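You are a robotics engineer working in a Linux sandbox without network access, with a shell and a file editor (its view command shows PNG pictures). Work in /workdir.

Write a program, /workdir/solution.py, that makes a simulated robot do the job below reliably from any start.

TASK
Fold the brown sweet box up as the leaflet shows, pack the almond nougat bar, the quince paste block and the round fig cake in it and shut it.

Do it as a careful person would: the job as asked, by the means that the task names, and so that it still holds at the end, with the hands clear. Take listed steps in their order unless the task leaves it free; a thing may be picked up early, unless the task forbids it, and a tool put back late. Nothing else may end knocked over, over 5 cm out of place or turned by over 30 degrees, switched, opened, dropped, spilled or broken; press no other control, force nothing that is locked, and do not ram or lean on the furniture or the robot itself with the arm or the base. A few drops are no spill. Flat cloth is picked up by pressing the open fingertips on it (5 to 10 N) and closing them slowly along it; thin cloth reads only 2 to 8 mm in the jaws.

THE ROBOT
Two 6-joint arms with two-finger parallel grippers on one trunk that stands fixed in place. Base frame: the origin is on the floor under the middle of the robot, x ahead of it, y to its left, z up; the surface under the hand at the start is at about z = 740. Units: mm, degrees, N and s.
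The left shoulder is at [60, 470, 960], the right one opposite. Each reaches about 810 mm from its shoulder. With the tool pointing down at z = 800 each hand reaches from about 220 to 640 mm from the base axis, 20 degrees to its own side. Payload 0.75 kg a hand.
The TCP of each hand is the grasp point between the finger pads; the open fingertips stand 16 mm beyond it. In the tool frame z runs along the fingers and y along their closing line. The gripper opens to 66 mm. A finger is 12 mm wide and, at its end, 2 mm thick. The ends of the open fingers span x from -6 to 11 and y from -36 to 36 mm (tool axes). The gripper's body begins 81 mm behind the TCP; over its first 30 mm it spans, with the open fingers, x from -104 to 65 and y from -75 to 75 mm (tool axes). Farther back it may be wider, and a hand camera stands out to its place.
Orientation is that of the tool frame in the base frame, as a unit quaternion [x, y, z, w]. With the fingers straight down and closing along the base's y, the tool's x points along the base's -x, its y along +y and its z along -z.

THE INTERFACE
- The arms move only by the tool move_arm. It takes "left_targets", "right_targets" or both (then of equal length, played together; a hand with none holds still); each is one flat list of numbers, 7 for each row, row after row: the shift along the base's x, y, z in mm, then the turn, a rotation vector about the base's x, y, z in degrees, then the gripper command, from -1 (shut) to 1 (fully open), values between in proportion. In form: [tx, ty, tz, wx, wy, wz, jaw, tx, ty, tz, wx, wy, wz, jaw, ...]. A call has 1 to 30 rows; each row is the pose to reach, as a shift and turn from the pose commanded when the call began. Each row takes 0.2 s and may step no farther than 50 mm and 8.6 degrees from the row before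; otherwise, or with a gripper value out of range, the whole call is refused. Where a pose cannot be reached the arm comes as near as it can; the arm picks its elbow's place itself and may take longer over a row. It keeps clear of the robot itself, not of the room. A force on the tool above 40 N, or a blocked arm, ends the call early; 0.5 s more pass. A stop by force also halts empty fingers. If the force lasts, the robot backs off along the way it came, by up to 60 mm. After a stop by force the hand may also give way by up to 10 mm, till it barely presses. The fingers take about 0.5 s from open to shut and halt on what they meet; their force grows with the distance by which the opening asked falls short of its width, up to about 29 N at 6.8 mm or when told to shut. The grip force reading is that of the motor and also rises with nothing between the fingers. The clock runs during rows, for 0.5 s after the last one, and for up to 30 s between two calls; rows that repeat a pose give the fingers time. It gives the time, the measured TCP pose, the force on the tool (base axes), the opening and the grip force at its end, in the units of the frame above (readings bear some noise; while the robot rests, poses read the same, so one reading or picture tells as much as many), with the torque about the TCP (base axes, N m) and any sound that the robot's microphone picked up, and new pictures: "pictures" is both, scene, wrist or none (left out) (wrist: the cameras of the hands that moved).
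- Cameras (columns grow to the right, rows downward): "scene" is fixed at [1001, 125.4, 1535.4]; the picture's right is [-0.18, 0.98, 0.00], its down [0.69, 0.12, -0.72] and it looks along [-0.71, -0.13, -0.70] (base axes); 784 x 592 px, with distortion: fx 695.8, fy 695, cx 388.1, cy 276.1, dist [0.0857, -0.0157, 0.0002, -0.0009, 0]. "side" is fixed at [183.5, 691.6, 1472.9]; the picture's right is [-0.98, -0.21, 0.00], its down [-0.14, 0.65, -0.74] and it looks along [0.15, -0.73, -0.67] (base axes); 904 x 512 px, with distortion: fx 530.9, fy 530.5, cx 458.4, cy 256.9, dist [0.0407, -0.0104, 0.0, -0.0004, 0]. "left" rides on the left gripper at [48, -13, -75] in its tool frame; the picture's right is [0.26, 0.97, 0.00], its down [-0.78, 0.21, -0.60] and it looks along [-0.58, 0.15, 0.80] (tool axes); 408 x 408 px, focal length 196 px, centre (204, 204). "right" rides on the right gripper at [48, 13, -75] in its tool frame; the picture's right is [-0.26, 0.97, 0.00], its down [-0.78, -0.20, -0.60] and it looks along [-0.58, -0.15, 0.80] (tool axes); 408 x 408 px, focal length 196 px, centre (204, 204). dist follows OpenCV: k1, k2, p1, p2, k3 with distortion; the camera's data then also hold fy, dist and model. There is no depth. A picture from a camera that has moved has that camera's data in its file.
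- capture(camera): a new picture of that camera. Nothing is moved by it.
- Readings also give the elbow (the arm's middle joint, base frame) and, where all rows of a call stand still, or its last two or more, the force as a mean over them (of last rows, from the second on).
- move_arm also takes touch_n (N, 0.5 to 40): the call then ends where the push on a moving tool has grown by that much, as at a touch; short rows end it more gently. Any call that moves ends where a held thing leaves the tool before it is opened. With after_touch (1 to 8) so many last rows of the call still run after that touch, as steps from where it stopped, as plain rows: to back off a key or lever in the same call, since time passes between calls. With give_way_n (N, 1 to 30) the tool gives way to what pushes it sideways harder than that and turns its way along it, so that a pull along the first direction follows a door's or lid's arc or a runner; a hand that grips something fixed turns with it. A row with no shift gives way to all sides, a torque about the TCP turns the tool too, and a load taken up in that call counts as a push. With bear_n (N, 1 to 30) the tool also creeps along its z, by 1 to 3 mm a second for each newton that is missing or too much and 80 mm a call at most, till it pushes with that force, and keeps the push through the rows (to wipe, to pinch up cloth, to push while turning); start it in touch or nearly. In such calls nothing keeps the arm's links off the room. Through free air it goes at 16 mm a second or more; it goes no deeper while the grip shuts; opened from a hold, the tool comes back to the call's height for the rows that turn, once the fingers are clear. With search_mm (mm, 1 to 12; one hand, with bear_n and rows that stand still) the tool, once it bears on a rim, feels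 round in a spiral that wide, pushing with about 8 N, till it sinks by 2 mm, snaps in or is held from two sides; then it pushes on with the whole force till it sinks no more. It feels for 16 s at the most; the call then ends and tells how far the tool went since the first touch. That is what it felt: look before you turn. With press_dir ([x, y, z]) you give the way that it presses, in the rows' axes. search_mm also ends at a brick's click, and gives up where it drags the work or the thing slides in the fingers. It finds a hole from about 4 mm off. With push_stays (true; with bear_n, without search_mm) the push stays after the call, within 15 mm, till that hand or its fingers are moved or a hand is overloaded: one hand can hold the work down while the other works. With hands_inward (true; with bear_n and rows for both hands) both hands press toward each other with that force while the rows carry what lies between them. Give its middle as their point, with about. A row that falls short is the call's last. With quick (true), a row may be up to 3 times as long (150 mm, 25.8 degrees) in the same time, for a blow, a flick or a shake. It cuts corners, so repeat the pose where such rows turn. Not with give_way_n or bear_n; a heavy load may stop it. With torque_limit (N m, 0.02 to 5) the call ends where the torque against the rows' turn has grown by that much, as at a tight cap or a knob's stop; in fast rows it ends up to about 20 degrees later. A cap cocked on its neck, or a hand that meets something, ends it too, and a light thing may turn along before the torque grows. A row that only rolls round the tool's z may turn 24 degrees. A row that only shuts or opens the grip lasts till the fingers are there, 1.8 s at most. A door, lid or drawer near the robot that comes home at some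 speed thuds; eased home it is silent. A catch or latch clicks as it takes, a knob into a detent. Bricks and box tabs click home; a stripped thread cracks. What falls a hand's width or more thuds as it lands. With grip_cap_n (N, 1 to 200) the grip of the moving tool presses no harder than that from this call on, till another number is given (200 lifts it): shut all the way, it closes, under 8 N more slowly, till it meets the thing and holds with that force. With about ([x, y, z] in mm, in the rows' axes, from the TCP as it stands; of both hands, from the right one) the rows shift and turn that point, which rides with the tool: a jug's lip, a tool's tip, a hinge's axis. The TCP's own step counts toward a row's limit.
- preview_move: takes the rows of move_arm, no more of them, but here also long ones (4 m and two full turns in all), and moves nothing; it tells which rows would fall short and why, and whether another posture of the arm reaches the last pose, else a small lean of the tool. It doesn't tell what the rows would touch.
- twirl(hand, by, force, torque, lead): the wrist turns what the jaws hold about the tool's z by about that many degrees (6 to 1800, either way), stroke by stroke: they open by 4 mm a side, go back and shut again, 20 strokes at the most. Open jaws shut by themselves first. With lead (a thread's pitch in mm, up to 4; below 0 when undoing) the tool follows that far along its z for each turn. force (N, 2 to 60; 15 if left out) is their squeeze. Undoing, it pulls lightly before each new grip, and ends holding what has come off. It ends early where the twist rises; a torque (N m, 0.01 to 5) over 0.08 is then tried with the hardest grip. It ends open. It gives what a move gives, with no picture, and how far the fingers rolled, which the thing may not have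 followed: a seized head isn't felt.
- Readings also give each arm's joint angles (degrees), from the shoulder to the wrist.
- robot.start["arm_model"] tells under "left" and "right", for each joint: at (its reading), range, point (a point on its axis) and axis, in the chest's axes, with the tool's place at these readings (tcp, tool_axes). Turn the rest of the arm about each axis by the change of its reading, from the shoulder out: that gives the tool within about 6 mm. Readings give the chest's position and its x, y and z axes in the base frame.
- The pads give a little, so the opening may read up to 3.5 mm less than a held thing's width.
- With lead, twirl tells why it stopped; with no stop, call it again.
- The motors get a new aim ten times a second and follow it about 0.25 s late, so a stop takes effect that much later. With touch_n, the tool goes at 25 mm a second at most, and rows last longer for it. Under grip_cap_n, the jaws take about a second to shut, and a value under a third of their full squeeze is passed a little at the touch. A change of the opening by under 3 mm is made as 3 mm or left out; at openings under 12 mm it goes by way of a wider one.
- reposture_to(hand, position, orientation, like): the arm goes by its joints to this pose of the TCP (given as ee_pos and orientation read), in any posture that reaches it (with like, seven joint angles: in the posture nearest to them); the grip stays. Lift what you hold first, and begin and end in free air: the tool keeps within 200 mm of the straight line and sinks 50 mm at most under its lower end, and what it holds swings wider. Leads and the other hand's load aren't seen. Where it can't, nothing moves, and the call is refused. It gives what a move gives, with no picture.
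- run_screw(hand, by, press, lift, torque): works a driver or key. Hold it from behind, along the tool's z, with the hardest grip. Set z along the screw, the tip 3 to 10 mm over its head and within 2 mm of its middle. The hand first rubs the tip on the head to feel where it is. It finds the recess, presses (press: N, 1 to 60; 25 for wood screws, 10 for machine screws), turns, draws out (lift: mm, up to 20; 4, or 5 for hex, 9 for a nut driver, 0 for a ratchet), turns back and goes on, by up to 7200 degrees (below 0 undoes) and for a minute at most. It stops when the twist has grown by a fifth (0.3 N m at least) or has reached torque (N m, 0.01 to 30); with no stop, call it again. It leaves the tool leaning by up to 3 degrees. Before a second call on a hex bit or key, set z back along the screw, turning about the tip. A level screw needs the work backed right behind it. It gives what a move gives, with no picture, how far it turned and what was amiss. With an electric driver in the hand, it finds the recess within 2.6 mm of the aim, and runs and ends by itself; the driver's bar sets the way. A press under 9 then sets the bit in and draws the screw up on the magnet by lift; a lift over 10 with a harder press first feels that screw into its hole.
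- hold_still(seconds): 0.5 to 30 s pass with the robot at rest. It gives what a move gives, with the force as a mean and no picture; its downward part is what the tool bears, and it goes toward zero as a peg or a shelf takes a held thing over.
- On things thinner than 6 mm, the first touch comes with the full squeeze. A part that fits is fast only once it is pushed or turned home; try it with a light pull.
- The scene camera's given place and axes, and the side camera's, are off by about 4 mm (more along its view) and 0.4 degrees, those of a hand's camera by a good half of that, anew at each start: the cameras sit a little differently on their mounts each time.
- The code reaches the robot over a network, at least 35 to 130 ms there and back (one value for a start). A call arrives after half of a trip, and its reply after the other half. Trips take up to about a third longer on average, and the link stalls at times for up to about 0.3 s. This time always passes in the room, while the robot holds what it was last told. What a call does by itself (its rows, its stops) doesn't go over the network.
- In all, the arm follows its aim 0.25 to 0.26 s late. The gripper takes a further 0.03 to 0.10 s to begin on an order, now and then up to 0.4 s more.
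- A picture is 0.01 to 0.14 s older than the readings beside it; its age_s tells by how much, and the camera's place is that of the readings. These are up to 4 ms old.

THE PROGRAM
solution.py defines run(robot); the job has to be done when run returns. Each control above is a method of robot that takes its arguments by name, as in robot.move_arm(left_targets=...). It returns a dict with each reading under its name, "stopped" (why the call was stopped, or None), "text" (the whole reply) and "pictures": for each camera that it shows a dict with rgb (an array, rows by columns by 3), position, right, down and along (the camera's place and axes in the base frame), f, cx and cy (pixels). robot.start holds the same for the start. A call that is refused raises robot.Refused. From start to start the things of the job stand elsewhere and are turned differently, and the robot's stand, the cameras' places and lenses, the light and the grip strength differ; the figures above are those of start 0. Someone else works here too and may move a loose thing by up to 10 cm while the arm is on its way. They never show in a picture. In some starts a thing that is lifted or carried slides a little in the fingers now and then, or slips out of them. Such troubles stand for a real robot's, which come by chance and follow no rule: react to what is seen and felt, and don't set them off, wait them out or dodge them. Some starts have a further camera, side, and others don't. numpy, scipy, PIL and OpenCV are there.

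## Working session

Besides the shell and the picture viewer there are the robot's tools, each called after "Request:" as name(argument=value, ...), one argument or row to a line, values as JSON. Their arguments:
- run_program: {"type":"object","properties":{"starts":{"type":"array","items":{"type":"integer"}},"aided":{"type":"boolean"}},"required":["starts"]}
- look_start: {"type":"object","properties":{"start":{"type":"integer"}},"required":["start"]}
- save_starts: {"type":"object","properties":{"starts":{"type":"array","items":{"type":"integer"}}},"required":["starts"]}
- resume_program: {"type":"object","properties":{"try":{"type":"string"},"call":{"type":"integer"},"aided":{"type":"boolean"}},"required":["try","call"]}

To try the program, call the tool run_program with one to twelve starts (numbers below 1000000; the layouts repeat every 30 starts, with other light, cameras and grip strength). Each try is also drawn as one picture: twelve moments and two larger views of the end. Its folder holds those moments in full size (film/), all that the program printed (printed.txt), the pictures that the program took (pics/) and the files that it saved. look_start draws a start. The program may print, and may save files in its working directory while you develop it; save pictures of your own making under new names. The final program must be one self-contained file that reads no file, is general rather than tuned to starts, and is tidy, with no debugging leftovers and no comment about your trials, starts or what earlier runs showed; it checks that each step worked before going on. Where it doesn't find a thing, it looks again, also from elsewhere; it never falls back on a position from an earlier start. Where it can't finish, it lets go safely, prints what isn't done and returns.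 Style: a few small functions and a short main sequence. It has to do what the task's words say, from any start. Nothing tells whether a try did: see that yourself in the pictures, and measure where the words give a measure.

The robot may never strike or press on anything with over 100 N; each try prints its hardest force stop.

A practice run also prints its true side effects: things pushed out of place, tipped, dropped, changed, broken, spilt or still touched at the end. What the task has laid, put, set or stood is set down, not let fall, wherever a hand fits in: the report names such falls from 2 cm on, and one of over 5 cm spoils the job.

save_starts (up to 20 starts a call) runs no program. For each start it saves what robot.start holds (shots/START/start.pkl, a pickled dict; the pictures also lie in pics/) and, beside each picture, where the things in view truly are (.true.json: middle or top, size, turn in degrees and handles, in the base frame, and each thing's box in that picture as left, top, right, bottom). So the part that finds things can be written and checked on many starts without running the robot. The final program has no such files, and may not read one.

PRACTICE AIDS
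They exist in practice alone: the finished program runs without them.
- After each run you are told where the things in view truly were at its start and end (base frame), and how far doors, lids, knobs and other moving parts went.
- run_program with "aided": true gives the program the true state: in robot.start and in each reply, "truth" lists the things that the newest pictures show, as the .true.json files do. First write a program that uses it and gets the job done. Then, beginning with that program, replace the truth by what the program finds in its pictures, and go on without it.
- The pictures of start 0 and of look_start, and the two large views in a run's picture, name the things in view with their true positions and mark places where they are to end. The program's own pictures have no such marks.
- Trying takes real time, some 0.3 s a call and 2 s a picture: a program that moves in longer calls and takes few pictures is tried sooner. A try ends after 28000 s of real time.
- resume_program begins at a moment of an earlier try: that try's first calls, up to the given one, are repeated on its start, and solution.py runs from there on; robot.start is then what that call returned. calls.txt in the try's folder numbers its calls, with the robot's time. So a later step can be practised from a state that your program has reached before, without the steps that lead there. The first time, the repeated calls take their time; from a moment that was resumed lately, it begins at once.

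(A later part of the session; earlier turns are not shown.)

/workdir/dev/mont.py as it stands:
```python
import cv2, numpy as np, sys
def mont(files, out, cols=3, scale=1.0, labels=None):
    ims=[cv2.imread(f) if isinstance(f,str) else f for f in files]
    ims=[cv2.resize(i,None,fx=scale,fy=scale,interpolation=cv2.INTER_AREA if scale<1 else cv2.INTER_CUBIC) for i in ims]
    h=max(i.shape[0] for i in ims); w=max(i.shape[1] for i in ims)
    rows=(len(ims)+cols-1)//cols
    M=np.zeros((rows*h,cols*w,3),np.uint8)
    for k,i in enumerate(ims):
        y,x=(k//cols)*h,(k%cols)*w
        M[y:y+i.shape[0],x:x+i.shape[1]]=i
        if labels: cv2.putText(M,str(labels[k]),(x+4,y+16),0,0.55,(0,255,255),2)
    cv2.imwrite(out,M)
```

```bash
cd /workdir && cat src/e_fold.py solution.py dev/lib.py dev/last.sh dev/show.py
```

```text
# ------------------------------------------------------------------ folding
# Steps are planned in the box frame with X away from the robot; for a blank that lies the other
# way round they are mirrored and the hands swap their parts.

SET = 0.62  # the share of a bend that a crease keeps


def facing(along, closing):
    return tool(0 * X, along, np.asarray(closing, float))[:3, :3]


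def tilted(toward, degrees):
    """The turn that leans an upright tool's wrist toward a level direction."""
    return rot(np.cross(Z, toward), degrees)


class Job:
    """The rig, with the hand at the front wall and the hand at the lid."""

    def __init__(self, rig):
        self.rig, self.world = rig, rig.world
        self.sense = 1 if self.world.box[0, 0] > 0 else -1
        self.lidder, self.fronter = (rig.arms[hand] for hand in HANDS[::self.sense])

    def name(self, kind, side):
        return kind + ("R" if side * self.sense > 0 else "L")

    def aim(self, point, R, gap, force=(0, 0, 0), on=TIP, box=None):
        """The aim that puts the tool's point `on` at a point of the box."""
        frame = (self.world.box if box is None else box) @ np.diag([self.sense, 1, 1, 1])
        T = frame @ pose(R, np.asarray(point, float) - R @ on) @ np.diag([1, self.sense, 1, 1])
        return Aim(T, gap, frame[:3, :3] @ np.asarray(force, float))

    def travel(self, goals, height=85):
        """Go up, across and down to the goals."""
        def raised(aim):
            return Aim(pose(p=max(TABLE + height - apply(aim.T, TIP)[2], 0) * Z) @ aim.T, aim.gap)

        return self.rig.move({arm: [raised(arm.aim), raised(aim), aim] for arm, aim in goals.items()})

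    def look(self, *arms, shift=2.0):
        self.world.loosen(shift, shift / 3)
        self.world.observe([self.rig.view(name) for name in self.rig.fixed + [arm.hand for arm in arms]])

    def easy(self, arm, x, y, box=None):
        """The tool's turn with which an arm reaches a spot of the box at ease."""
        box = self.world.box if box is None else box
        back = apply(inv(box), arm.chain.points[0]) * [self.sense, 1, 0] - [x, y, 0]
        tilt = np.interp(np.linalg.norm(back), [420, 580, 670, 730], [6, 27, 32, 46])
        return tilted(back, tilt) @ facing(-Z, np.cross(back, Z))

    def resting(self, arm, x, y, z=1.5, force=0.0, box=None):
        """The aim of an arm that leans its open fingertips on the card."""
        return self.aim([x, y, z], self.easy(arm, x, y, box), 50, -force * Z, TIP + 5.5 * X, box)

    def hold(self, arm, x, y, force=25):
        self.travel({arm: self.resting(arm, x, y, 12)})
        self.rig.move({arm: [self.resting(arm, x, y), self.resting(arm, x, y, force=force)]}, speed=6)

    def slide(self, x, y, yaw, spots):
        """Drag the blank to a place, with the hands pressing on it at these spots."""
        start, end = self.world["box"].copy(), np.array([x, self.sense * y, 90 + self.sense * (yaw - 90)])
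        step = np.zeros(6)
        step[[0, 1, 5]] = end - start[[0, 1, 5]]
        step[5] = (step[5] + 180) % 360 - 180
        boxes = [nudged(self.world.box, step * share) for share in np.linspace(0, 1, 5)]
        self.travel({arm: self.resting(arm, *spot, 12) for arm, spot in spots.items()})
        self.rig.move({arm: [self.resting(arm, *spot)] + [self.resting(arm, *spot, force=7, box=box) for box in boxes]
                       + [self.resting(arm, *spot, z, box=boxes[-1]) for z in (1.5, 12)]
                       for arm, spot in spots.items()}, speed=10)
        self.world.x[self.world.part["box"]] += step
        self.look(*spots, shift=10)

    def swing(self, arm, crease, out, width, beside, turn, arc, lean=16):
        """Raise a flat panel by its edge and swing it through `arc`: pairs of angle and radius.

        One corner of the fingertip lifts the edge a little by friction. The hand then rolls about
        that corner, so that the other one gets below the edge, and takes the panel on the pad.
        """
        upright, hinge = facing(-Z, turn * out), np.cross(out, Z)
        corner = TIP + turn * OPEN / 2 * Y - 6 * np.sign(upright[:, 0] @ beside) * X

        def at(angle, radius, push, lift, lean=7, roll=-2, yaw=8, above=0):
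            R = rot(np.cross(beside, out), yaw) @ tilted(out, lean) @ tilted(beside, roll) @ upright
            panel = rot(hinge, angle)
            return self.aim(crease + panel @ (radius * out - CARD / 2 * Z) + above * Z, R, OPEN,
                            panel @ (lift * Z - push * out), corner)

        self.travel({arm: at(0, width + 6, 0, 0, above=12)})
        self.rig.move({arm: [at(0, width + 6, 0, 0), at(0, width + 6, 0, -5), at(0, width, 0, -8),
                             at(0, width, 7, -9), at(7, width, 7, 1.5), at(7, width, 7, 1.5, roll=25),
                             at(7, width, 6, 1.5, lean, 25, -10)]}, speed=4)
        self.rig.move({arm: [at(angle, radius, max(6 - angle / 8, 0), 3.5, lean, 22, 0) for angle, radius in arc]},
                      speed=8)
        return lambda angle, radius, above=0: at(angle, radius, 0, 0, lean, 22, 0, above)

    def crease(self, arm, fold, crease, out, width, beside, turn, bend):
        """Bend a flat panel well past upright and hold it there, so that it springs back to upright."""
        angles = np.linspace(18, bend, 10)
        radii = np.interp(angles, [7, 90], [width, width - 11])
        at = self.swing(arm, np.array(crease, float), out, width, beside, turn, zip(angles, radii))
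        self.rig.wait(3)
        self.rig.move({arm: [at(angle, width - 9) for angle in np.linspace(bend - 15, 70, 5)]}, speed=12)
        self.world.expect(**{fold: (SET * (bend - 14), 6)})

    def side_wall(self, side):
        self.hold(self.lidder, -40 * side, 45)
        self.look(self.lidder)
        self.crease(self.fronter, self.name("side", side), [91.5 * side, -45, 0], side * X, 53, -Y, -side, 145)
        self.look(self.fronter)

    def ear(self, arm, side, end):
        """Push an ear round its crease with the shut fingers, well past square."""
        wall = self.world.angles[self.name("side", side)]
        frame = turn_about(91.5 * side * X, -side * Y, wall)
        R = self.easy(arm, 90 * side, 80 * end)

        def at(angle, clear):
            ear = frame @ turn_about(93 * end * Y, end * X, angle)
            return self.aim(apply(ear, [side * 124, end * 130, -clear]), R, 0)

        self.travel({arm: at(-5, 20)})
        self.rig.move({arm: [at(angle, 9) for angle in range(0, 166, 15)]}, speed=12)
        self.rig.wait(3)
        self.rig.move({arm: [at(angle, 14) for angle in range(150, 89, -20)]}, speed=15)
        self.world.expect(**{self.name("earF" if end < 0 else "earB", side): (95, 8)})


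import sys; sys.path.insert(0,'/workdir/dev')
from lib import *
def main(g):
    j=Job(g); F,H=j.fronter,j.lidder; g.world.expect(sideR=(0,.1))
    j.hold(H,0,20,30); h=H.aim
    for side in(-1,):
      out=side*X; beside=-Y; turn=-side; upright=facing(-Z,turn*out)
      D=TIP+turn*33*Y+6*np.sign(upright[:,0]@beside)*X
      def at(dx,z,N,P,lean,roll,yaw):
        R=rot(np.cross(beside,out),yaw)@tilted(out,lean)@tilted(beside,roll)@upright
        return j.aim([side*(144.5+dx),-60,z-1.5],R,66,-N*out-P*Z,D)
      def mv(A,speed=4): g.move({F:A,H:[Aim(h.T,50,h.force-a.force*[1,1,0]*.6) for a in A]},speed=speed)
      def rep(t):
        T=g.view('right')
        if T is None: return ''
        p=apply(inv(g.world.box)@F.true,D); th=T.truth.get('sideR' if side>0 else 'sideL',{}).get('now',np.nan)
        return f'{t}: dx {p[0]*side-144.5:.1f} y {p[1]+60:.1f} z {p[2]+1.5:.1f} edge {53*np.sin(np.radians(th)):.1f} | '
      j.travel({F:at(8,12,0,0,7,0,10)})
      for N,P,P2,lean,yaw in((12,4,3,7,12),(8,4,3,7,12),(16,4,3,7,12)):
        mv([at(8,10,0,0,lean,0,yaw),at(8,0,0,0,lean,0,yaw),at(7,0,0,3,lean,0,yaw),at(2,0,4,P,lean,0,yaw),at(2,0,N,P,lean,0,yaw)]); s=rep('push')
        mv([at(2,0,N,P2,lean,28,yaw)]); s+=rep('roll')
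        mv([at(-1,0,N,P2,lean+6,28,-6)]); s+=rep('yaw')
        mv([at(-1,3,8,-2,lean+6,20,-6)]); s+=rep('lift')
        g.log('RES',side,(N,P,P2,lean,yaw),s,g.seen.get('base',{}).get('centre'))
        mv([at(8,6,0,0,lean+6,20,-6)],8)
    spots={F:(0,-180),H:(0,240)}
    j.travel({a:j.resting(a,*p,12) for a,p in spots.items()})
    g.move({a:[j.resting(a,*p)] for a,p in spots.items()},speed=5); o=np.zeros(3)
    for d,P in(((-40,0,0),5),((40,0,0),5),((0,-40,0),5),((0,40,0),5),((-40,0,0),14),((40,0,0),14),((0,-40,0),14)):
        f=lambda a,p:(lambda x:Aim(pose(p=o)@x.T,50,P*(.4*unit(d)-Z)))(j.resting(a,*p))
        g.move({a:[f(a,p)] for a,p in spots.items()}); o=o+d
        g.move({a:[f(a,p)] for a,p in spots.items()},speed=8); T=g.snap('drag','scene')
        if T: g.log('RES',d,P,o,box_from_truth(T),[(step_between(a.aim.T,a.true)[:3],a.force) for a in spots])
def run(robot): guard(robot,main,'/workdir/runs/018_start19/p2.pkl')
if __name__=='__main__': dry(main,19,'/workdir/runs/018_start19/p2.pkl')
import glob,os
for _f in sorted(glob.glob('/workdir/src/[a-y]_*.py')): exec(compile(open(_f).read(),_f,'exec'))
import pickle,json,time
from mont import mont
np.set_printoptions(suppress=True,precision=1,linewidth=170)
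def draw(view,camera,frames,sc=1,col=(0,0,255),marks=True,lines=True):
    c=view.picture
    im=cv2.resize(c['rgb'][:,:,::-1],None,fx=sc,fy=sc,interpolation=cv2.INTER_CUBIC)
    if lines:
      for n,(_,_,_,poly) in PANELS.items():
        P=np.c_[poly,np.zeros(len(poly))]
        for a,b in zip(P,np.roll(P,-1,0)):
            W=apply(frames[n],np.linspace(a,b,12)); W=W[(W-camera[:3,3])@camera[:3,2]>10]
            if len(W)>1:
                uv=np.clip((project(c,camera,W)+.5)*sc-.5,-5000,5000)
                cv2.polylines(im,[(uv*16).astype(np.int32)],False,col,1,cv2.LINE_AA,4)
    if marks and hasattr(view,'tally'):
        m,ok,uv,wh=view.tally[:4]
        for o,u in zip(ok,uv): cv2.circle(im,tuple(((u+.5)*sc).astype(int).tolist()),1,(255,0,0) if o else (0,255,255),-1)
    return im
def truthd(things):
    mp={'brown sweet box':'base','back wall':'back','front wall':'front','wall top':'top','inner wall':'inner','lid':'lid','lid flap':'flap','left side':'sideL','right side':'sideR','left lid wing':'wingL','right lid wing':'wingR','left back ear':'earBL','right back ear':'earBR','left front ear':'earFL','right front ear':'earFR'}
    return {mp.get(t['name'].replace('brown sweet box ',''),t['name']):t for t in things}
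def start_truth(i):
    T={}
    for c in ['scene','side','left','right']: T.update(truthd(json.load(open(f'/workdir/shots/{i%30}/pics/000_{c}.true.json'))['things']))
    return T
def true_box(i):
    T=start_truth(i); loc={'back':(0,123),'lid':(0,241),'flap':(0,354.6),'inner':(0,-182.6),'base':(0,0),'front':(0,-123),'top':(0,-153),'sideL':(-118,0),'sideR':(118,0),'wingL':(-107.8,244.7),'wingR':(107.8,244.7),'earBL':(-118,122.5),'earBR':(118,122.5),'earFL':(-118,-122.5)}
    a=np.array([complex(*v) for k,v in loc.items() if k in T]); b=np.array([complex(*T[k]['centre'][:2]) for k in loc if k in T])
    r=((b-b.mean())*np.conj(a-a.mean())).sum(); r/=abs(r); o=b.mean()-r*a.mean()
    return np.array([o.real,o.imag,741.5,0,0,np.degrees(np.angle(r))])
class Dev(Rig):
    def __init__(s,robot,resume=None):
        if resume:
            s.__dict__.update(pickle.load(open(resume,'rb'))); s.robot=robot
            for a in s.arms.values(): a.strained=getattr(a,'strained',a.planned)
        else: super().__init__(robot); s.n=0
        s.f=open('log.txt','w',buffering=1); s.t0=time.time(); s.calls=[]; s.shots=[]; s.seen={}; s.last={}; s.time=0
        s.L,s.R=s.arms['left'],s.arms['right']
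    def log(s,*a): print(f'[{s.n} t={s.time} w={time.time()-s.t0:.0f}]',*a,file=s.f)
    def send(s,rows,**o):
        r=super().send(rows,**o); s.n+=1; s.time=r['time_s']
        for a in rows:
            s.calls.append((a.hand,[x[0] for x in rows[a]],a.q,a.planned,a.read,np.r_[a.force,r[a.hand+'_ft_torque']]))
            s.log(' ',a.hand[0],len(rows[a]),'tip',apply(inv(s.world.box)@a.true,TIP),'miss',step_between(inv(s.world.box)@a.aim.T@pose(p=TIP),inv(s.world.box)@a.true@pose(p=TIP))[:3],'w',a.width,'F',a.force,r['stopped'] or '',[l for l in r['text'].split('\n') if 'sound' in l.lower() or 'reach' in l or 'heard' in l] or '')
        return r
    def wait(s,t): super().wait(t); s.n+=1; s.onwait()
    def onwait(s): pass
    def reposture(s,a,T): super().reposture(a,T); s.n+=1
    def view(s,name):
        r=s.robot.capture(camera=name); s.n+=1
        v=View(name,r['pictures'][name],s.arms[name].q if name in HANDS else None); v.truth=truthd(r.get('truth') or []); v.n=s.n
        v.state=(s.world.x.copy(),s.world.cov.copy(),{h:(a.true,a.width) for h,a in s.arms.items()})
        s.seen.update(v.truth); s.last[name]=v
        pickle.dump((v.name,v.picture,v.q,v.truth,v.state),open(f'v{s.n:04d}_{name}.pkl','wb'))
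        return v
    def snap(s,label,*names):
        T={}
        for n in names:
            v=s.view(n); T.update(v.truth); s.shots.append((f'{s.n} {label}',v))
        b=T.get('base',{})
        s.log('SNAP',label,b.get('centre'),b.get('yaw'),b.get('tilt'),{k:t['now'] for k,t in T.items() if abs(t.get('now',0))>0.5})
        return T
    def mark(s,name):
        pickle.dump({k:v for k,v in s.__dict__.items() if k not in('robot','f','calls','shots','seen','last','onwait')},open(name+'.pkl','wb')); s.log('MARK',name,'call',s.n)
    def sheet(s,cols=4):
        ims=[]
        for l,v in s.shots:
            im=v.picture['rgb'][:,:,::-1]
            if v.q is None:
                c=project(v.picture,v.read,apply(s.world.box,[0,40,20])); d=np.linalg.norm(v.read[:3,3]-s.world.box[:3,3]); k=408/(560*v.picture['f']/d)
                im=cv2.warpAffine(im,np.array([[k,0,204-k*c[0]],[0,k,204-k*c[1]]]),(408,408),flags=cv2.INTER_CUBIC)
            ims.append(im.copy())
        if ims: mont(ims,'sheet.png',cols,1,[l for l,v in s.shots])
        pickle.dump(s.calls,open('calls.pkl','wb'))
def guard(robot,f,resume=None):
    import traceback
    g=Dev(robot,resume)
    try: f(g)
    except Exception: g.log(traceback.format_exc()); print(traceback.format_exc()[-600:])
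    g.sheet()
def calibrate0(g,st):
    w=g.world; w.reset(w.part['box'],true_box(st),[3,3,.3,.05,.05,1])
    w.observe([View(n,g.robot.start['pictures'][n]) for n in g.fixed])
    P=[([340,150,900],25,10,20),([380,110,840],15,-15,100),([300,130,830],35,15,60),([340,90,850],30,-10,0)]
    for a,sg in((g.L,1),(g.R,-1)): g.reposture(a,pose(DOWN,[330,sg*330,980]))
    for a,sg in((g.L,1),(g.R,-1)):
        for p,t,u,v in P:
            g.go(a,pose(rot(X,-sg*t)@rot(Y,u)@rot(Z,-sg*v)@DOWN,np.array(p)*[1,sg,1]),speed=35,rest=1); w.observe([g.view(a.hand)])
        g.go(a,pose(DOWN,[330,sg*280,900]),speed=35)
    g.log('box',w['box'],'err',w['box']-true_box(st),[(h,w[h+' joints'],w[h]) for h in HANDS])
def _boxpts(x,y,z,n=3):
    return np.array(np.meshgrid(np.linspace(*x,n),np.linspace(*y,n),np.linspace(*z,n))).reshape(3,-1).T
def gripper_pts(gap,hand='right',n=10):
    F=[]
    for s in(1,-1):
        for z in np.r_[np.linspace(17,-42,2*n),-50,-60,-75]:
            k=min(17-z,59)/59; x0,x1=-4-28*k,8+19*k
            if z<-55: x0,x1=-27,18
            for x in np.linspace(x0,x1,5):
                for y in(gap/2+2*k,gap/2+2+27*k): F.append((x,s*y,z))
    s=1 if hand=='right' else -1
    body=np.r_[_boxpts((-36,22),(-76,76),(-103,-76),6),_boxpts((-110,-55),(-22,22),(-135,-90),4),_boxpts((40,60),(s*3,s*23),(-92,-70)),_boxpts((-35,30),(-35,35),(-230,-103),5)]
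    return np.array(F),body
def clearances(g,Ts):
    from scipy.spatial import cKDTree
    P={h:[apply(T,p) for p in gripper_pts(gap,h)] for h,(T,gap) in Ts.items()}; out={}
    for h,(F,Bd) in P.items():
        A=np.r_[F,Bd]; out[h[0]+'plat']=np.hypot(np.maximum(A[:,0]-185,0),np.maximum(np.maximum(A[:,2]-833,785-A[:,2]),0)).min(); out[h[0]+'table']=Bd[:,2].min()-740
    out['hands']=cKDTree(np.vstack(P['left'])).query(np.vstack(P['right']))[0].min()
    return out
class Dry(Dev):
    """no robot: checks reach and clearances"""
    def send(s,rows,**o):
        worst={}; tt={}
        for k in range(len(list(rows.values())[0])):
            for a,r in rows.items():
                q=a.chain.ik(r[k][0],a.q); j=step_between(a.commanded,r[k][0]); assert np.linalg.norm(j[:3])<50 and np.linalg.norm(j[3:])<8.6,j; a.q=q; a.commanded=a.read=r[k][0]; a.width=r[k][1]
                worst[a.hand[0]+'lim']=min(worst.get(a.hand[0]+'lim',99),a.chain.margin(q)); worst[a.hand[0]+'q5']=min(worst.get(a.hand[0]+'q5',99),abs(q[4]))
            for h,a in s.arms.items():
                for key,d in touches(s.world.frames,a.true,a.width,h).items(): tt[h[0]+key]=min(tt.get(h[0]+key,99),round(d))
            for n,v in clearances(s,{h:(a.true,a.width) for h,a in s.arms.items()}).items(): worst[n]=min(worst.get(n,999),v)
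        s.n+=1; bad={n:round(float(v)) for n,v in worst.items() if v<{'lim':5,'q5':12,'plat':30,'table':10,'ands':20}[n[1:]]}
        bad.update({k:v for k,v in tt.items() if k[1]=='B' or s.verbose})
        if bad: print('dry',s.n,s.label,[(a.hand[0],apply(inv(s.world.box)@a.true,TIP).round().tolist()) for a in rows],bad)
        return {'stopped':None}
    label=''; verbose=False
    def wait(s,t): s.n+=1
    def move(s,paths,**o): return super().move({a:[Aim(x.T,x.gap) for x in p] for a,p in paths.items()},**o)
    def reposture(s,a,T): a.q=a.chain.ik(T,a.q); a.read=T; a.restart(T); s.n+=1
    def view(s,name): s.n+=1; return None
    def snap(s,label,*names): s.n+=len(names); s.label=label; return {}
    def mark(s,name): s.label=name
    def log(s,*a): pass
def dry(f,st=None,resume=None):
    class Rb: start=pickle.load(open(f'/workdir/shots/{st or 0}/start.pkl','rb'))
    cwd=os.getcwd(); os.chdir('/tmp'); g=Dry(Rb,resume); os.chdir(cwd); World.observe=lambda *a,**k:None
    for a in g.arms.values(): a.aim.force=a.aim.force*0; a.read=a.commanded=a.command_for(a.aim)
    f(g); print('dry ok',g.n)

def _grid(poly):
    P=np.array(poly); G=np.array(np.meshgrid(np.linspace(P[:,0].min()+.1,P[:,0].max()-.1,int(np.ptp(P[:,0])/5)+2),np.linspace(P[:,1].min()+.1,P[:,1].max()-.1,int(np.ptp(P[:,1])/5)+2))).reshape(2,-1).T
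    G=G[in_polygon(poly,G)]; return np.c_[G,0*G[:,0]]
GRID={n:_grid(p[3]) for n,p in PANELS.items()}
def gripper_dist(P,gap,hand):
    x,y,z=P.T; k=np.clip(17-z,0,59)/59; ya=np.abs(y)-gap/2
    out=lambda *d:np.where(np.max(d,0)>0,np.linalg.norm(np.maximum(d,0),axis=0),np.max(d,0))
    fin=out(np.maximum(-4-28*k-x,x-8-19*k)*.92,np.maximum(-ya,(ya-2-27*k)*.9),np.maximum(z-17,-76-z))
    bx=lambda a,b,c:out(np.maximum(a[0]-x,x-a[1]),np.maximum(b[0]-y,y-b[1]),np.maximum(c[0]-z,z-c[1]))
    s=13 if hand=='right' else -13
    return fin,np.min([bx((-36,22),(-76,76),(-103,-76)),bx((-110,-55),(-22,22),(-135,-88)),bx((40,60),(s-10,s+10),(-92,-70)),bx((-35,30),(-35,35),(-230,-103))],0)
def touches(frames,T,gap,hand):
    o={}
    for n in NAMES:
        f,b=gripper_dist(apply(inv(T)@frames[n],GRID[n]),gap,hand)
        if f.min()<3: o['f:'+n]=f.min()-1.5
        if b.min()<7: o['B:'+n]=b.min()-1.5
    return o
LOC={'back':(0,123),'lid':(0,241),'flap':(0,354.6),'inner':(0,-182.6),'base':(0,0),'front':(0,-123),'top':(0,-153),'sideL':(-118,0),'sideR':(118,0),'wingL':(-107.8,244.7),'wingR':(107.8,244.7),'earBL':(-118,122.5),'earBR':(118,122.5),'earFL':(-118,-122.5),'earFR':(118,-122.5)}
def box_from_truth(T):
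    ang={k:t['now'] for k,t in T.items() if 'now' in t and k in FOLDS}; F=panel_frames(np.eye(4),ang)
    def known(k): return k=='base' or (k in ang and known(PANELS[k][0]))
    K=[k for k in LOC if k in T and known(k)]
    if len(K)<2: return None
    a=np.array([complex(*apply(F[k],[*LOC[k],0])[:2]) for k in K]); b=np.array([complex(*T[k]['centre'][:2]) for k in K])
    r=((b-b.mean())*np.conj(a-a.mean())).sum(); r/=abs(r); o=b.mean()-r*a.mean()
    return np.array([o.real,o.imag,np.degrees(np.angle(r))])
_look=Job.look
def _devlook(s,*a,**k):
    g=s.rig; g.seen={}; r=_look(s,*a,**k); T=g.seen
    if isinstance(g,Dry): return r
    b=box_from_truth(T) if T else None; e=s.world['box'][[0,1,5]]
    g.log('LOOK box',e,'err',None if b is None else (e-b+180)%360-180,' '.join(f"{k}={v:.0f}/{T[k]['now'] if k in T else '?'}" for k,v in s.world.angles.items() if abs(v)>1 or abs(T.get(k,{}).get('now',0))>1))
    return r
Job.look=_devlook
#!/bin/bash
cd /workdir; d=$(ls -d runs/* | tail -1); echo $d; grep -E "${1:-.}" $d/log.txt | cut -c1-${2:-190}
import sys; sys.path.insert(0,'/workdir/dev')
from lib import *
# usage: show.py run cols [crop x0,y0,x1,y1|-] scale n...
run=sys.argv[1]; run=sorted(glob.glob('/workdir/runs/*'))[-1] if run=='-' else glob.glob(f'/workdir/runs/{run}*')[0]
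cols=int(sys.argv[2]); crop=sys.argv[3]; sc=float(sys.argv[4]); ims=[];lab=[]
for n in sys.argv[5:]:
    f=glob.glob(f'{run}/v{int(n):04d}_*.pkl')[0]; name,pic,q,T,st=pickle.load(open(f,'rb')); im=pic['rgb'][:,:,::-1]
    if q is None:
        b=st[0][:3]; cam=camera_pose(pic); c=project(pic,cam,b+[0,0,20]); k=408/(460*pic['f']/np.linalg.norm(cam[:3,3]-b))
        im=cv2.warpAffine(im,np.array([[k,0,204-k*c[0]],[0,k,204-k*c[1]]]),(408,408),flags=cv2.INTER_CUBIC)
    if crop!='-': x0,y0,x1,y1=map(int,crop.split(',')); im=im[y0:y1,x0:x1]
    ims.append(cv2.resize(im,None,fx=sc,fy=sc,interpolation=cv2.INTER_CUBIC)); lab.append(n)
mont(ims,'/workdir/m1.png',cols,1,lab)
```

```bash
cd /workdir && cat src/c_vision.py
```

```text
# ------------------------------------------------------------------ seeing


def camera_pose(picture):
    axes = np.array([picture["right"], picture["down"], picture["along"]]).T
    return pose(Rotation.from_matrix(axes).as_matrix(), picture["position"])


def project(picture, camera, points):
    q = (points - camera[:3, 3]) @ camera[:3, :3]
    depth = np.maximum(q[..., 2], 5)
    x, y = q[..., 0] / depth, q[..., 1] / depth
    if "dist" in picture:
        k1, k2, p1, p2, k3 = picture["dist"]
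        r = np.minimum(x * x + y * y, 1.5)
        bend = 1 + k1 * r + k2 * r * r + k3 * r ** 3
        x, y = (x * bend + 2 * p1 * x * y + p2 * (r + 2 * x * x),
                y * bend + p1 * (r + 2 * y * y) + 2 * p2 * x * y)
    return np.stack([picture["f"] * x + picture["cx"],
                     picture.get("fy", picture["f"]) * y + picture["cy"]], -1)


def first_hit(frames, eye, points):
    """How far along each ray (0 at the eye, 1 at the point) card is first met, and which panel."""
    reach, which = np.full(len(points), np.inf), np.full(len(points), -1)
    for index, name in enumerate(NAMES):
        back = inv(frames[name])
        e, d = apply(back, eye), (points - eye) @ back[:3, :3].T
        t = (np.sign(e[2]) * CARD / 2 - e[2]) / (d[:, 2] + 1e-9)
        hit = (t > 0) & (t < reach) & in_polygon(PANELS[name][3], e + t[:, None] * d)
        reach[hit], which[hit] = t[hit], index
    return reach, which


class View:
    """One picture, with the arm's joint readings if its camera rides on a hand."""

    def __init__(self, name, picture, q=None):
        self.name, self.picture, self.q = name, picture, q
        self.read = camera_pose(picture)
        rgb = picture["rgb"].astype(np.float32)
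        red, green, blue = np.moveaxis(np.log(rgb + 12), 2, 0)
        self.channels = red - green, green - blue, np.log(rgb.mean(2) + 10), rgb.max(2)

    def profiles(self, uv, normal, offsets):
        along = np.c_[-normal[:, 1], normal[:, 0]][:, None]
        line = uv[:, None] + offsets[:, None] * normal[:, None]
        lines = np.array([line + k * along for k in (-1.5, 0, 1.5)])
        return [map_coordinates(c, [lines[..., 1], lines[..., 0]], order=1, mode="nearest").mean(0)
                for c in self.channels]


def visible_marks(view, camera, frames, angles):
    """The marks that should show: their rows, places, pixels and outward normals in the picture."""
    eye, kind, panel = camera[:3, 3], MARKS[:, 4], MARKS[:, 5].astype(int)
    F = np.array([frames[name] for name in NAMES])[panel]
    points = np.einsum("nij,nj->ni", F[:, :3, :2], MARKS[:, :2]) + F[:, :3, 3]
    outward, face = np.einsum("nij,nj->ni", F[:, :3, :2], MARKS[:, 2:4]), F[:, :3, 2]
    facing = np.sign(((eye - points) * face).sum(1))
    rim_shows = (kind == CUT) & (((eye - points) * outward).sum(1) > 0)
    points = points + face * (CARD / 2 * np.where(rim_shows, -facing, facing))[:, None]
    distance = np.linalg.norm(points - eye, axis=1)
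    across = np.cross(np.cross(face, outward), points - eye)
    across *= (np.sign((across * outward).sum(1)) / (np.linalg.norm(across, axis=1) + 1e-9))[:, None]
    uv = project(view.picture, camera, points)
    normal = project(view.picture, camera, points + np.cross(face, outward)) - uv
    normal = np.c_[normal[:, 1], -normal[:, 0]] / (np.linalg.norm(normal, axis=1)[:, None] + 1e-9)
    normal *= np.sign(((project(view.picture, camera, points + across) - uv) * normal).sum(1))[:, None]
    size = np.array(view.channels[0].shape[::-1])
    shown = ((points - eye) @ camera[:3, 2] > 20) & (uv > 3).all(1) & (uv < size - 4).all(1)
    reach, which = first_hit(frames, eye, points)
    shown &= (reach > 1 - 4 / distance) | (which == panel)
    pixel = (distance / view.picture["f"])[:, None]
    beyond = [first_hit(frames, eye, points + across * np.maximum(k * pixel, k))[1] for k in (2.5, 5)]
    bent = np.abs([0] + [angles[name] for name in FOLDS])[panel] > 8
    shown &= np.where(kind == CUT, (beyond[0] < 0) & (beyond[1] < 0), (facing > 0) & ~bent)
    return MARKS[shown], points[shown], uv[shown], normal[shown]


def find_marks(view, kind, uv, normal, span):
    """Search along each normal for its mark; gives which were found, and where."""
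    offsets = np.arange(-span - 6, span + 6.1, 0.5)
    red, _, light, value = view.profiles(uv, normal, offsets)
    lit = minimum_filter1d(value, 13) > 55
    cut = -gaussian_filter1d(red, 2.5, order=1) * 6.3 / 0.06 * lit
    cut *= np.roll(red, 6, 1) > -0.03
    flanks = np.minimum(np.roll(red, 12, 1), np.roll(red, -12, 1)) > -0.02
    slit = gaussian_filter1d(light, 2.5, order=2) * 80 * flanks
    crease = gaussian_filter1d(light, 5, order=2) * 2400
    crease *= (minimum_filter1d(red, 25) > -0.02) & (minimum_filter1d(value, 25) > 70)
    score = np.choose(kind.astype(int)[:, None], [cut, slit, crease])[:, 12:-12]
    offsets = offsets[12:-12]
    best = (np.minimum(score, 4 + score / 20) * np.exp(-0.5 * (offsets / span) ** 2)).argmax(1)
    inner, rows = np.clip(best, 1, len(offsets) - 2), np.arange(len(best))
    a, b, c = (score[rows, inner + k] for k in (-1, 0, 1))
    shift = offsets[inner] + np.clip(0.25 * (a - c) / (a - 2 * b + c - 1e-9), -1, 1)
    return (b > 1) & (best == inner), uv + shift[:, None] * normal


class World:
    """What is known of the box, the arms' joint errors and the cameras' mounts, with its spread."""

    SPREADS = {
        "box": [30, 30, 0.3, 0.05, 0.05, 8], "folds": [0.05] * len(FOLDS),
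        "left joints": [1.5, 1.2, 1.5, 3, 3, 3.5], "right joints": [1.5, 1.2, 1.5, 3, 3, 3.5],
        "left foot": [1.5] * 3 + [0.2] * 3, "right foot": [1.5] * 3 + [0.2] * 3,
        "left": [2, 2, 2, 0.3, 0.3, 0.3], "right": [2, 2, 2, 0.3, 0.3, 0.3],
        "scene": [5, 5, 5, 0.4, 0.4, 0.4], "side": [5, 5, 5, 0.4, 0.4, 0.4],
        "left play": [0.7] * 3 + [0.15] * 3, "right play": [0.7] * 3 + [0.15] * 3,
    }

    def __init__(self, chains):
        self.chains = chains
        ends = np.cumsum([len(s) for s in self.SPREADS.values()])
        self.part = {k: np.arange(e - len(s), e) for (k, s), e in zip(self.SPREADS.items(), ends)}
        self.x = np.zeros(ends[-1])
        self.cov = np.diag(np.concatenate(list(self.SPREADS.values())) ** 2)

    def __getitem__(self, key):
        return self.x[self.part[key]]

    def reset(self, index, value, spread):
        self.x[index] = value
        self.cov[index, :] = self.cov[:, index] = 0
        self.cov[index, index] = np.square(spread)

    def expect(self, **folds):
        """Give folds a new guess, each as (angle, spread)."""
        for name, (angle, spread) in folds.items():
            self.reset(self.part["folds"][FOLDS.index(name)], angle, spread)

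    def loosen(self, shift, turn):
        index = self.part["box"][[0, 1, 5]]
        self.cov[index, index] += np.square([shift, shift, turn])

    @property
    def box(self):
        x = self["box"]
        return pose(from_rotvec([x[3], x[4], 0]) @ rot(Z, x[5]), x[:3])

    @property
    def angles(self):
        return dict(zip(FOLDS, self["folds"]))

    @property
    def frames(self):
        return panel_frames(self.box, self.angles)

    def correction(self, hand, q):
        """The map from where a hand is read to where it is."""
        chain = self.chains[hand]
        return self.foot(hand) @ chain.fk(q + self[hand + " joints"]) @ inv(chain.fk(q))

    def foot(self, hand):
        """How the arm as a whole stands off its nominal place."""
        shoulder = pose(p=self.chains[hand].points[1])
        return nudged(shoulder, self[hand + " foot"]) @ inv(shoulder)

    def camera(self, view):
        mount = self[view.name]
        camera = view.read @ pose(from_rotvec(mount[3:]), mount[:3])
        if view.q is None:
            return camera
        return nudged(self.correction(view.name, view.q) @ camera, self[view.name + " play"])

    def slopes(self, view, camera, frames, points, panel, normal):
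        """How each point's distance from its mark in the picture changes with the state."""
        uv = project(view.picture, camera, points)
        g = np.array([((project(view.picture, camera, points + 0.1 * a) - uv) * normal).sum(1) * 10
                      for a in (X, Y, Z)]).T

        def turning(point, axes):
            return np.radians(np.cross(points - point, g) @ np.transpose(axes))

        J = np.zeros((len(points), len(self.x)))
        J[:, self.part["box"]] = np.c_[g, turning(self["box"][:3], np.eye(3))]
        for k, name in enumerate(FOLDS):
            F, (_, point, axis, _) = frames[name], PANELS[name]
            J[:, self.part["folds"][k]] = turning(apply(F, point), F[:3, :3] @ axis) * CARRIES[panel, k]
        J[:, self.part[view.name]] = -np.c_[g @ camera[:3, :3], turning(camera[:3, 3], camera[:3, :3].T)]
        if view.q is not None:
            J[:, self.part[view.name + " play"]] = -np.c_[g, turning(camera[:3, 3], np.eye(3))]
            _, pivots, axes = self.chains[view.name].links(view.q + self[view.name + " joints"])
            J[:, self.part[view.name + " foot"]] = -np.c_[g, turning(pivots[1], np.eye(3))]
            J[:, self.part[view.name + " joints"]] = -np.array(list(map(turning, pivots, axes))).T
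        return J, uv

    def observe(self, views, rounds=7):
        """Fit the state to these pictures, narrowing the search round by round."""
        for hand in HANDS:
            self.reset(self.part[hand + " play"], 0, self.SPREADS[hand + " play"])
        prior, known, spread = self.x.copy(), np.linalg.inv(self.cov), self.cov
        for step in range(rounds):
            found, frames = [], self.frames
            for view in views:
                camera = self.camera(view)
                marks, points, uv, normal = visible_marks(view, camera, frames, self.angles)
                panel = marks[:, 5].astype(int)
                J, _ = self.slopes(view, camera, frames, points, panel, normal)
                doubt = np.sqrt(np.einsum("ni,ij,nj->n", J, spread, J))
                span = np.clip(2.2 * doubt * 0.62 ** step, 2.5, 40)
                usable = span < np.array([99, 20, 9])[marks[:, 4].astype(int)]
                seen, where = np.zeros(len(span), bool), uv.copy()
                for low, high in ((0, 3), (3, 5), (5, 9), (9, 16), (16, 26), (26, 40)):
                    pick = usable & (span > low) & (span <= high)
                    if pick.any():
                        seen[pick], where[pick] = find_marks(view, marks[pick, 4], uv[pick], normal[pick], high)
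                miss = ((uv - where) * normal).sum(1)
                found.append((J[seen], miss[seen], span[seen], marks[seen]))
                view.tally = marks, seen & (np.abs(miss) < 1.5), uv, where
            J, miss, span, marks = (np.concatenate(part) for part in zip(*found))
            move = np.zeros(len(self.x))
            for _ in range(6):
                weight = np.where(marks[:, 4] == CREASE, 0.3, 1) / (0.45 * span) ** 2
                weight /= 1 + ((miss + J @ move) / (0.25 * span)) ** 2
                H = known + J.T @ (J * weight[:, None])
                move = -np.linalg.solve(H, J.T @ (weight * miss) + known @ (self.x - prior))
            self.x += move
        self.cov = np.linalg.inv(H)
```

Request:
resume_program(
  try="018_start19",
  call=46,
  aided=true,
)

```text
start 19: the program ran to its end; ended at 144 s after 53 calls; force stops 0; side effects: sweet box inner is still touched; sweet box lid is still touched; picture: runs/020_start19/film.png
truly, at the start (base frame, mm): brown sweet box middle [404.0, -196.0, 741.0], turned -3.0 degrees; almond nougat bar middle [308.0, -535.0, 750.0], turned -124.0 degrees; brown sweet box inside top [404.0, -194.0, 743.0], turned -3.0 degrees; quince paste block middle [447.0, -585.0, 751.0], turned -19.0 degrees; round fig cake middle [399.0, 275.0, 751.0], turned 48.0 degrees; brown sweet box left lid wing middle [307.0, 54.0, 741.0], turned to 0.0 degrees (shut 90.0, open 0.0); brown sweet box left back ear middle [292.0, -68.0, 741.0], turned to 0.0 degrees (shut 90.0, open 0.0); brown sweet box lid middle [415.0, 45.0, 741.0], turned to 0.0 degrees (shut 90.0, open 0.0); brown sweet box back wall middle [409.0, -72.0, 741.0], turned to -0.0 degrees (shut 90.0, open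 0.0); brown sweet box left side middle [286.0, -190.0, 741.0], turned to 0.0 degrees (shut 90.0, open 0.0); brown sweet box lid flap middle [420.0, 159.0, 741.0], turned to 0.0 degrees (shut 90.0, open 0.0); brown sweet box right lid wing middle [523.0, 44.0, 741.0], turned to 0.0 degrees (shut 90.0, open 0.0); brown sweet box right back ear middle [527.0, -79.0, 741.0], turned to 0.0 degrees (shut 90.0, open 0.0); brown sweet box inner wall middle [395.0, -378.0, 741.0], turned to -0.0 degrees (shut 90.0, open 0.0); brown sweet box wall top middle [396.0, -349.0, 741.0], turned to -0.0 degrees (shut 90.0, open 0.0); brown sweet box front wall middle [398.0, -319.0, 741.0], turned to -0.0 degrees (shut 90.0, open 0.0)
truly, at the end (base frame, mm): brown sweet box middle [395.0, -145.0, 742.0], turned -4.0 degrees; almond nougat bar middle [308.0, -535.0, 750.0], turned -124.0 degrees; brown sweet box inside top [395.0, -143.0, 743.0], turned -4.0 degrees; quince paste block middle [447.0, -585.0, 751.0], turned -19.0 degrees; round fig cake middle [400.0, 305.0, 751.0], turned 57.0 degrees; brown sweet box lid middle [413.0, 96.0, 741.0], turned to 0.0 degrees (shut 90.0, open 0.0); brown sweet box inner wall middle [382.0, -327.0, 741.0], turned to 0.1 degrees (shut 90.0, open 0.0); brown sweet box wall top middle [384.0, -297.0, 741.0], turned to -0.1 degrees (shut 90.0, open 0.0); brown sweet box front wall middle [386.0, -268.0, 741.0], turned to -0.0 degrees (shut 90.0, open 0.0); brown sweet box right front ear middle [504.0, -276.0, 742.0], turned to -0.0 degrees (shut 90.0, open 0.0); brown sweet box left lid wing middle [306.0, 107.0, 742.0], turned to 0.1 degrees (shut 90.0, open 0.0); brown sweet box right lid wing middle [521.0, 92.0, 742.0], turned to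 0.1 degrees (shut 90.0, open 0.0); brown sweet box back wall middle [404.0, -22.0, 741.0], turned to -0.0 degrees (shut 90.0, open 0.0); brown sweet box lid flap middle [421.0, 209.0, 742.0], turned to 0.1 degrees (shut 90.0, open 0.0); brown sweet box left back ear middle [286.0, -14.0, 742.0], turned to 0.1 degrees (shut 90.0, open 0.0); brown sweet box left front ear middle [268.0, -258.0, 742.0], turned to 0.0 degrees (shut 90.0, open 0.0)
truly, parts that move: brown sweet box left lid wing turns from 90 (shut) to 0 (open) degrees: 0 at the start, 0 to 0.1 on the way, 0.1 at the end; brown sweet box left back ear turns from 90 (shut) to 0 (open) degrees: 0 at the start, 0 to 0.1 on the way, 0.1 at the end; brown sweet box lid turns from 90 (shut) to 0 (open) degrees: 0 at the start, 0 to 0 on the way, 0 at the end; brown sweet box back wall turns from 90 (shut) to 0 (open) degrees: -0 at the start, -0 to -0 on the way, -0 at the end; brown sweet box left side turns from 90 (shut) to 0 (open) degrees: 0 at the start, 0 to 11.3 on the way, -0 at the end; brown sweet box lid flap turns from 90 (shut) to 0 (open) degrees: 0 at the start, 0 to 0.2 on the way, 0.1 at the end; brown sweet box right lid wing turns from 90 (shut) to 0 (open) degrees: 0 at the start, 0 to 0.1 on the way, 0.1 at the end; brown sweet box right back ear turns from 90 (shut) to 0 (open) degrees: 0 at the start, 0 to 0 on the way, 0 at the end
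```

View /workdir/start0/pics/000_scene.png

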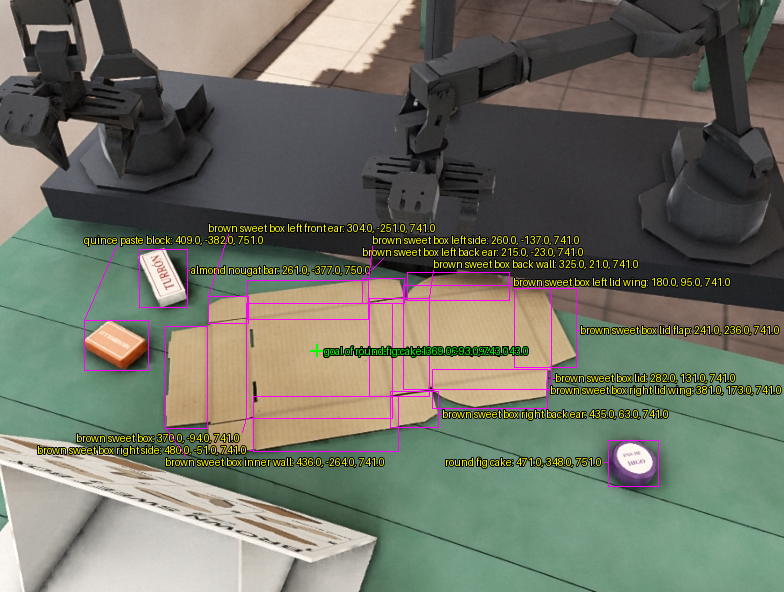

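```bash
cd /workdir && bash dev/last.sh 'RES|Error|Fail|reach|sound|stop' 280
```

```text
runs/020_start19
[57 t=96.2 w=30] RES -1 (12, 4, 3, 7, 12) push: dx 2.9 y -0.3 z 0.6 edge -0.0 | roll: dx 0.4 y -0.3 z 1.4 edge -0.0 | yaw: dx 0.6 y 1.7 z 0.7 edge 0.1 | lift: dx 0.7 y 1.8 z 2.9 edge 1.9 |  [409.0, -110.0, 741.0]
[66 t=105.8 w=47] RES -1 (8, 4, 3, 7, 12) push: dx 3.0 y 0.5 z 0.6 edge 1.0 | roll: dx 1.5 y -1.4 z 0.7 edge 4.9 | yaw: dx 0.2 y -0.1 z 0.7 edge 4.3 | lift: dx -0.1 y -0.2 z 1.0 edge 4.9 |  [409.0, -110.0, 741.0]
[70 t=112.5 w=57]   r 5 tip [-113.1  -59.9    6.3] miss [0.6 1.7 0.9] w 65.7 F [-10.3   1.7   1.7]  ["right hand out of reach, approached as far as the arm can: row 5 (row 5: the arm can't take that pose from this posture; short by 4.0 mm and 5.0 degrees)"]
[70 t=112.5 w=57]   l 5 tip [ 1.1 14.8  4.5] miss [-1.4 -1.2  0.1] w 49.8 F [10.1 -4.6 33.7]  ["right hand out of reach, approached as far as the arm can: row 5 (row 5: the arm can't take that pose from this posture; short by 4.0 mm and 5.0 degrees)"]
[75 t=115.3 w=63] RES -1 (16, 4, 3, 7, 12) push: dx 2.6 y 0.7 z 0.5 edge 0.3 | roll: dx 1.4 y 1.0 z 0.9 edge 5.2 | yaw: dx -1.5 y 0.9 z 1.6 edge 6.2 | lift: dx -2.4 y 0.3 z 5.4 edge 10.4 |  [409.0, -110.0, 741.0]
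[81 t=126.6 w=80] RES (-40, 0, 0) 5 [-40.   0.   0.] [376.6 -99.6   0.9] [(array([ 1.1, -3.7, -0.1]), array([3.6, 0.1, 2.1])), (array([3. , 2.3, 0.1]), array([ 5. , -1.9,  4.3]))]
[84 t=129.4 w=86] RES (40, 0, 0) 5 [0. 0. 0.] [ 395.9 -105.6   -1.2] [(array([ 2.2, -0.9,  1.1]), array([-2.6, -1.3,  1. ])), (array([-2.3, -2.2,  0.1]), array([-3.7,  2.8,  6.1]))]
[87 t=132.2 w=91] RES (0, -40, 0) 5 [  0. -40.   0.] [ 397.8 -134.1   -1.8] [(array([-0.9, -2.1, -0.5]), array([ 2.5,  1.8, -1.1])), (array([1.2, 1. , 0.3]), array([-2.5,  5.3,  5.9]))]
[90 t=135.0 w=97] RES (0, 40, 0) 5 [0. 0. 0.] [ 396.2 -110.5   -1.6] [(array([-1.7,  0.8,  1.7]), array([-2.7, -1.4,  1.4])), (array([-2. , -2.5, -0. ]), array([ 1.2, -4.9,  2.8]))]
[93 t=137.9 w=104] RES (-40, 0, 0) 14 [-40.   0.   0.] [ 363.3 -109.8   -2.2] [(array([-3.2, -3.3, -0.2]), array([6. , 2.1, 9. ])), (array([1.1, 2. , 0. ]), array([ 7.8, -2.2, 11.4]))]
[96 t=140.9 w=111] RES (40, 0, 0) 14 [0. 0. 0.] [ 394.3 -112.6   -2.7] [(array([ 2.2, -3.6, -0.5]), array([-5.1, -1.7,  6.9])), (array([-4.3, -0.9, -0.1]), array([-8.3,  3.3, 13.8]))]
[99 t=143.9 w=118] RES (0, -40, 0) 14 [  0. -40.   0.] [ 395.2 -144.7   -4.2] [(array([-2.3, -1.9, -0.5]), array([1.8, 5.1, 8. ])), (array([ 2.3,  3.2, -0.2]), array([-2.4,  9.1, 13.3]))]
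```

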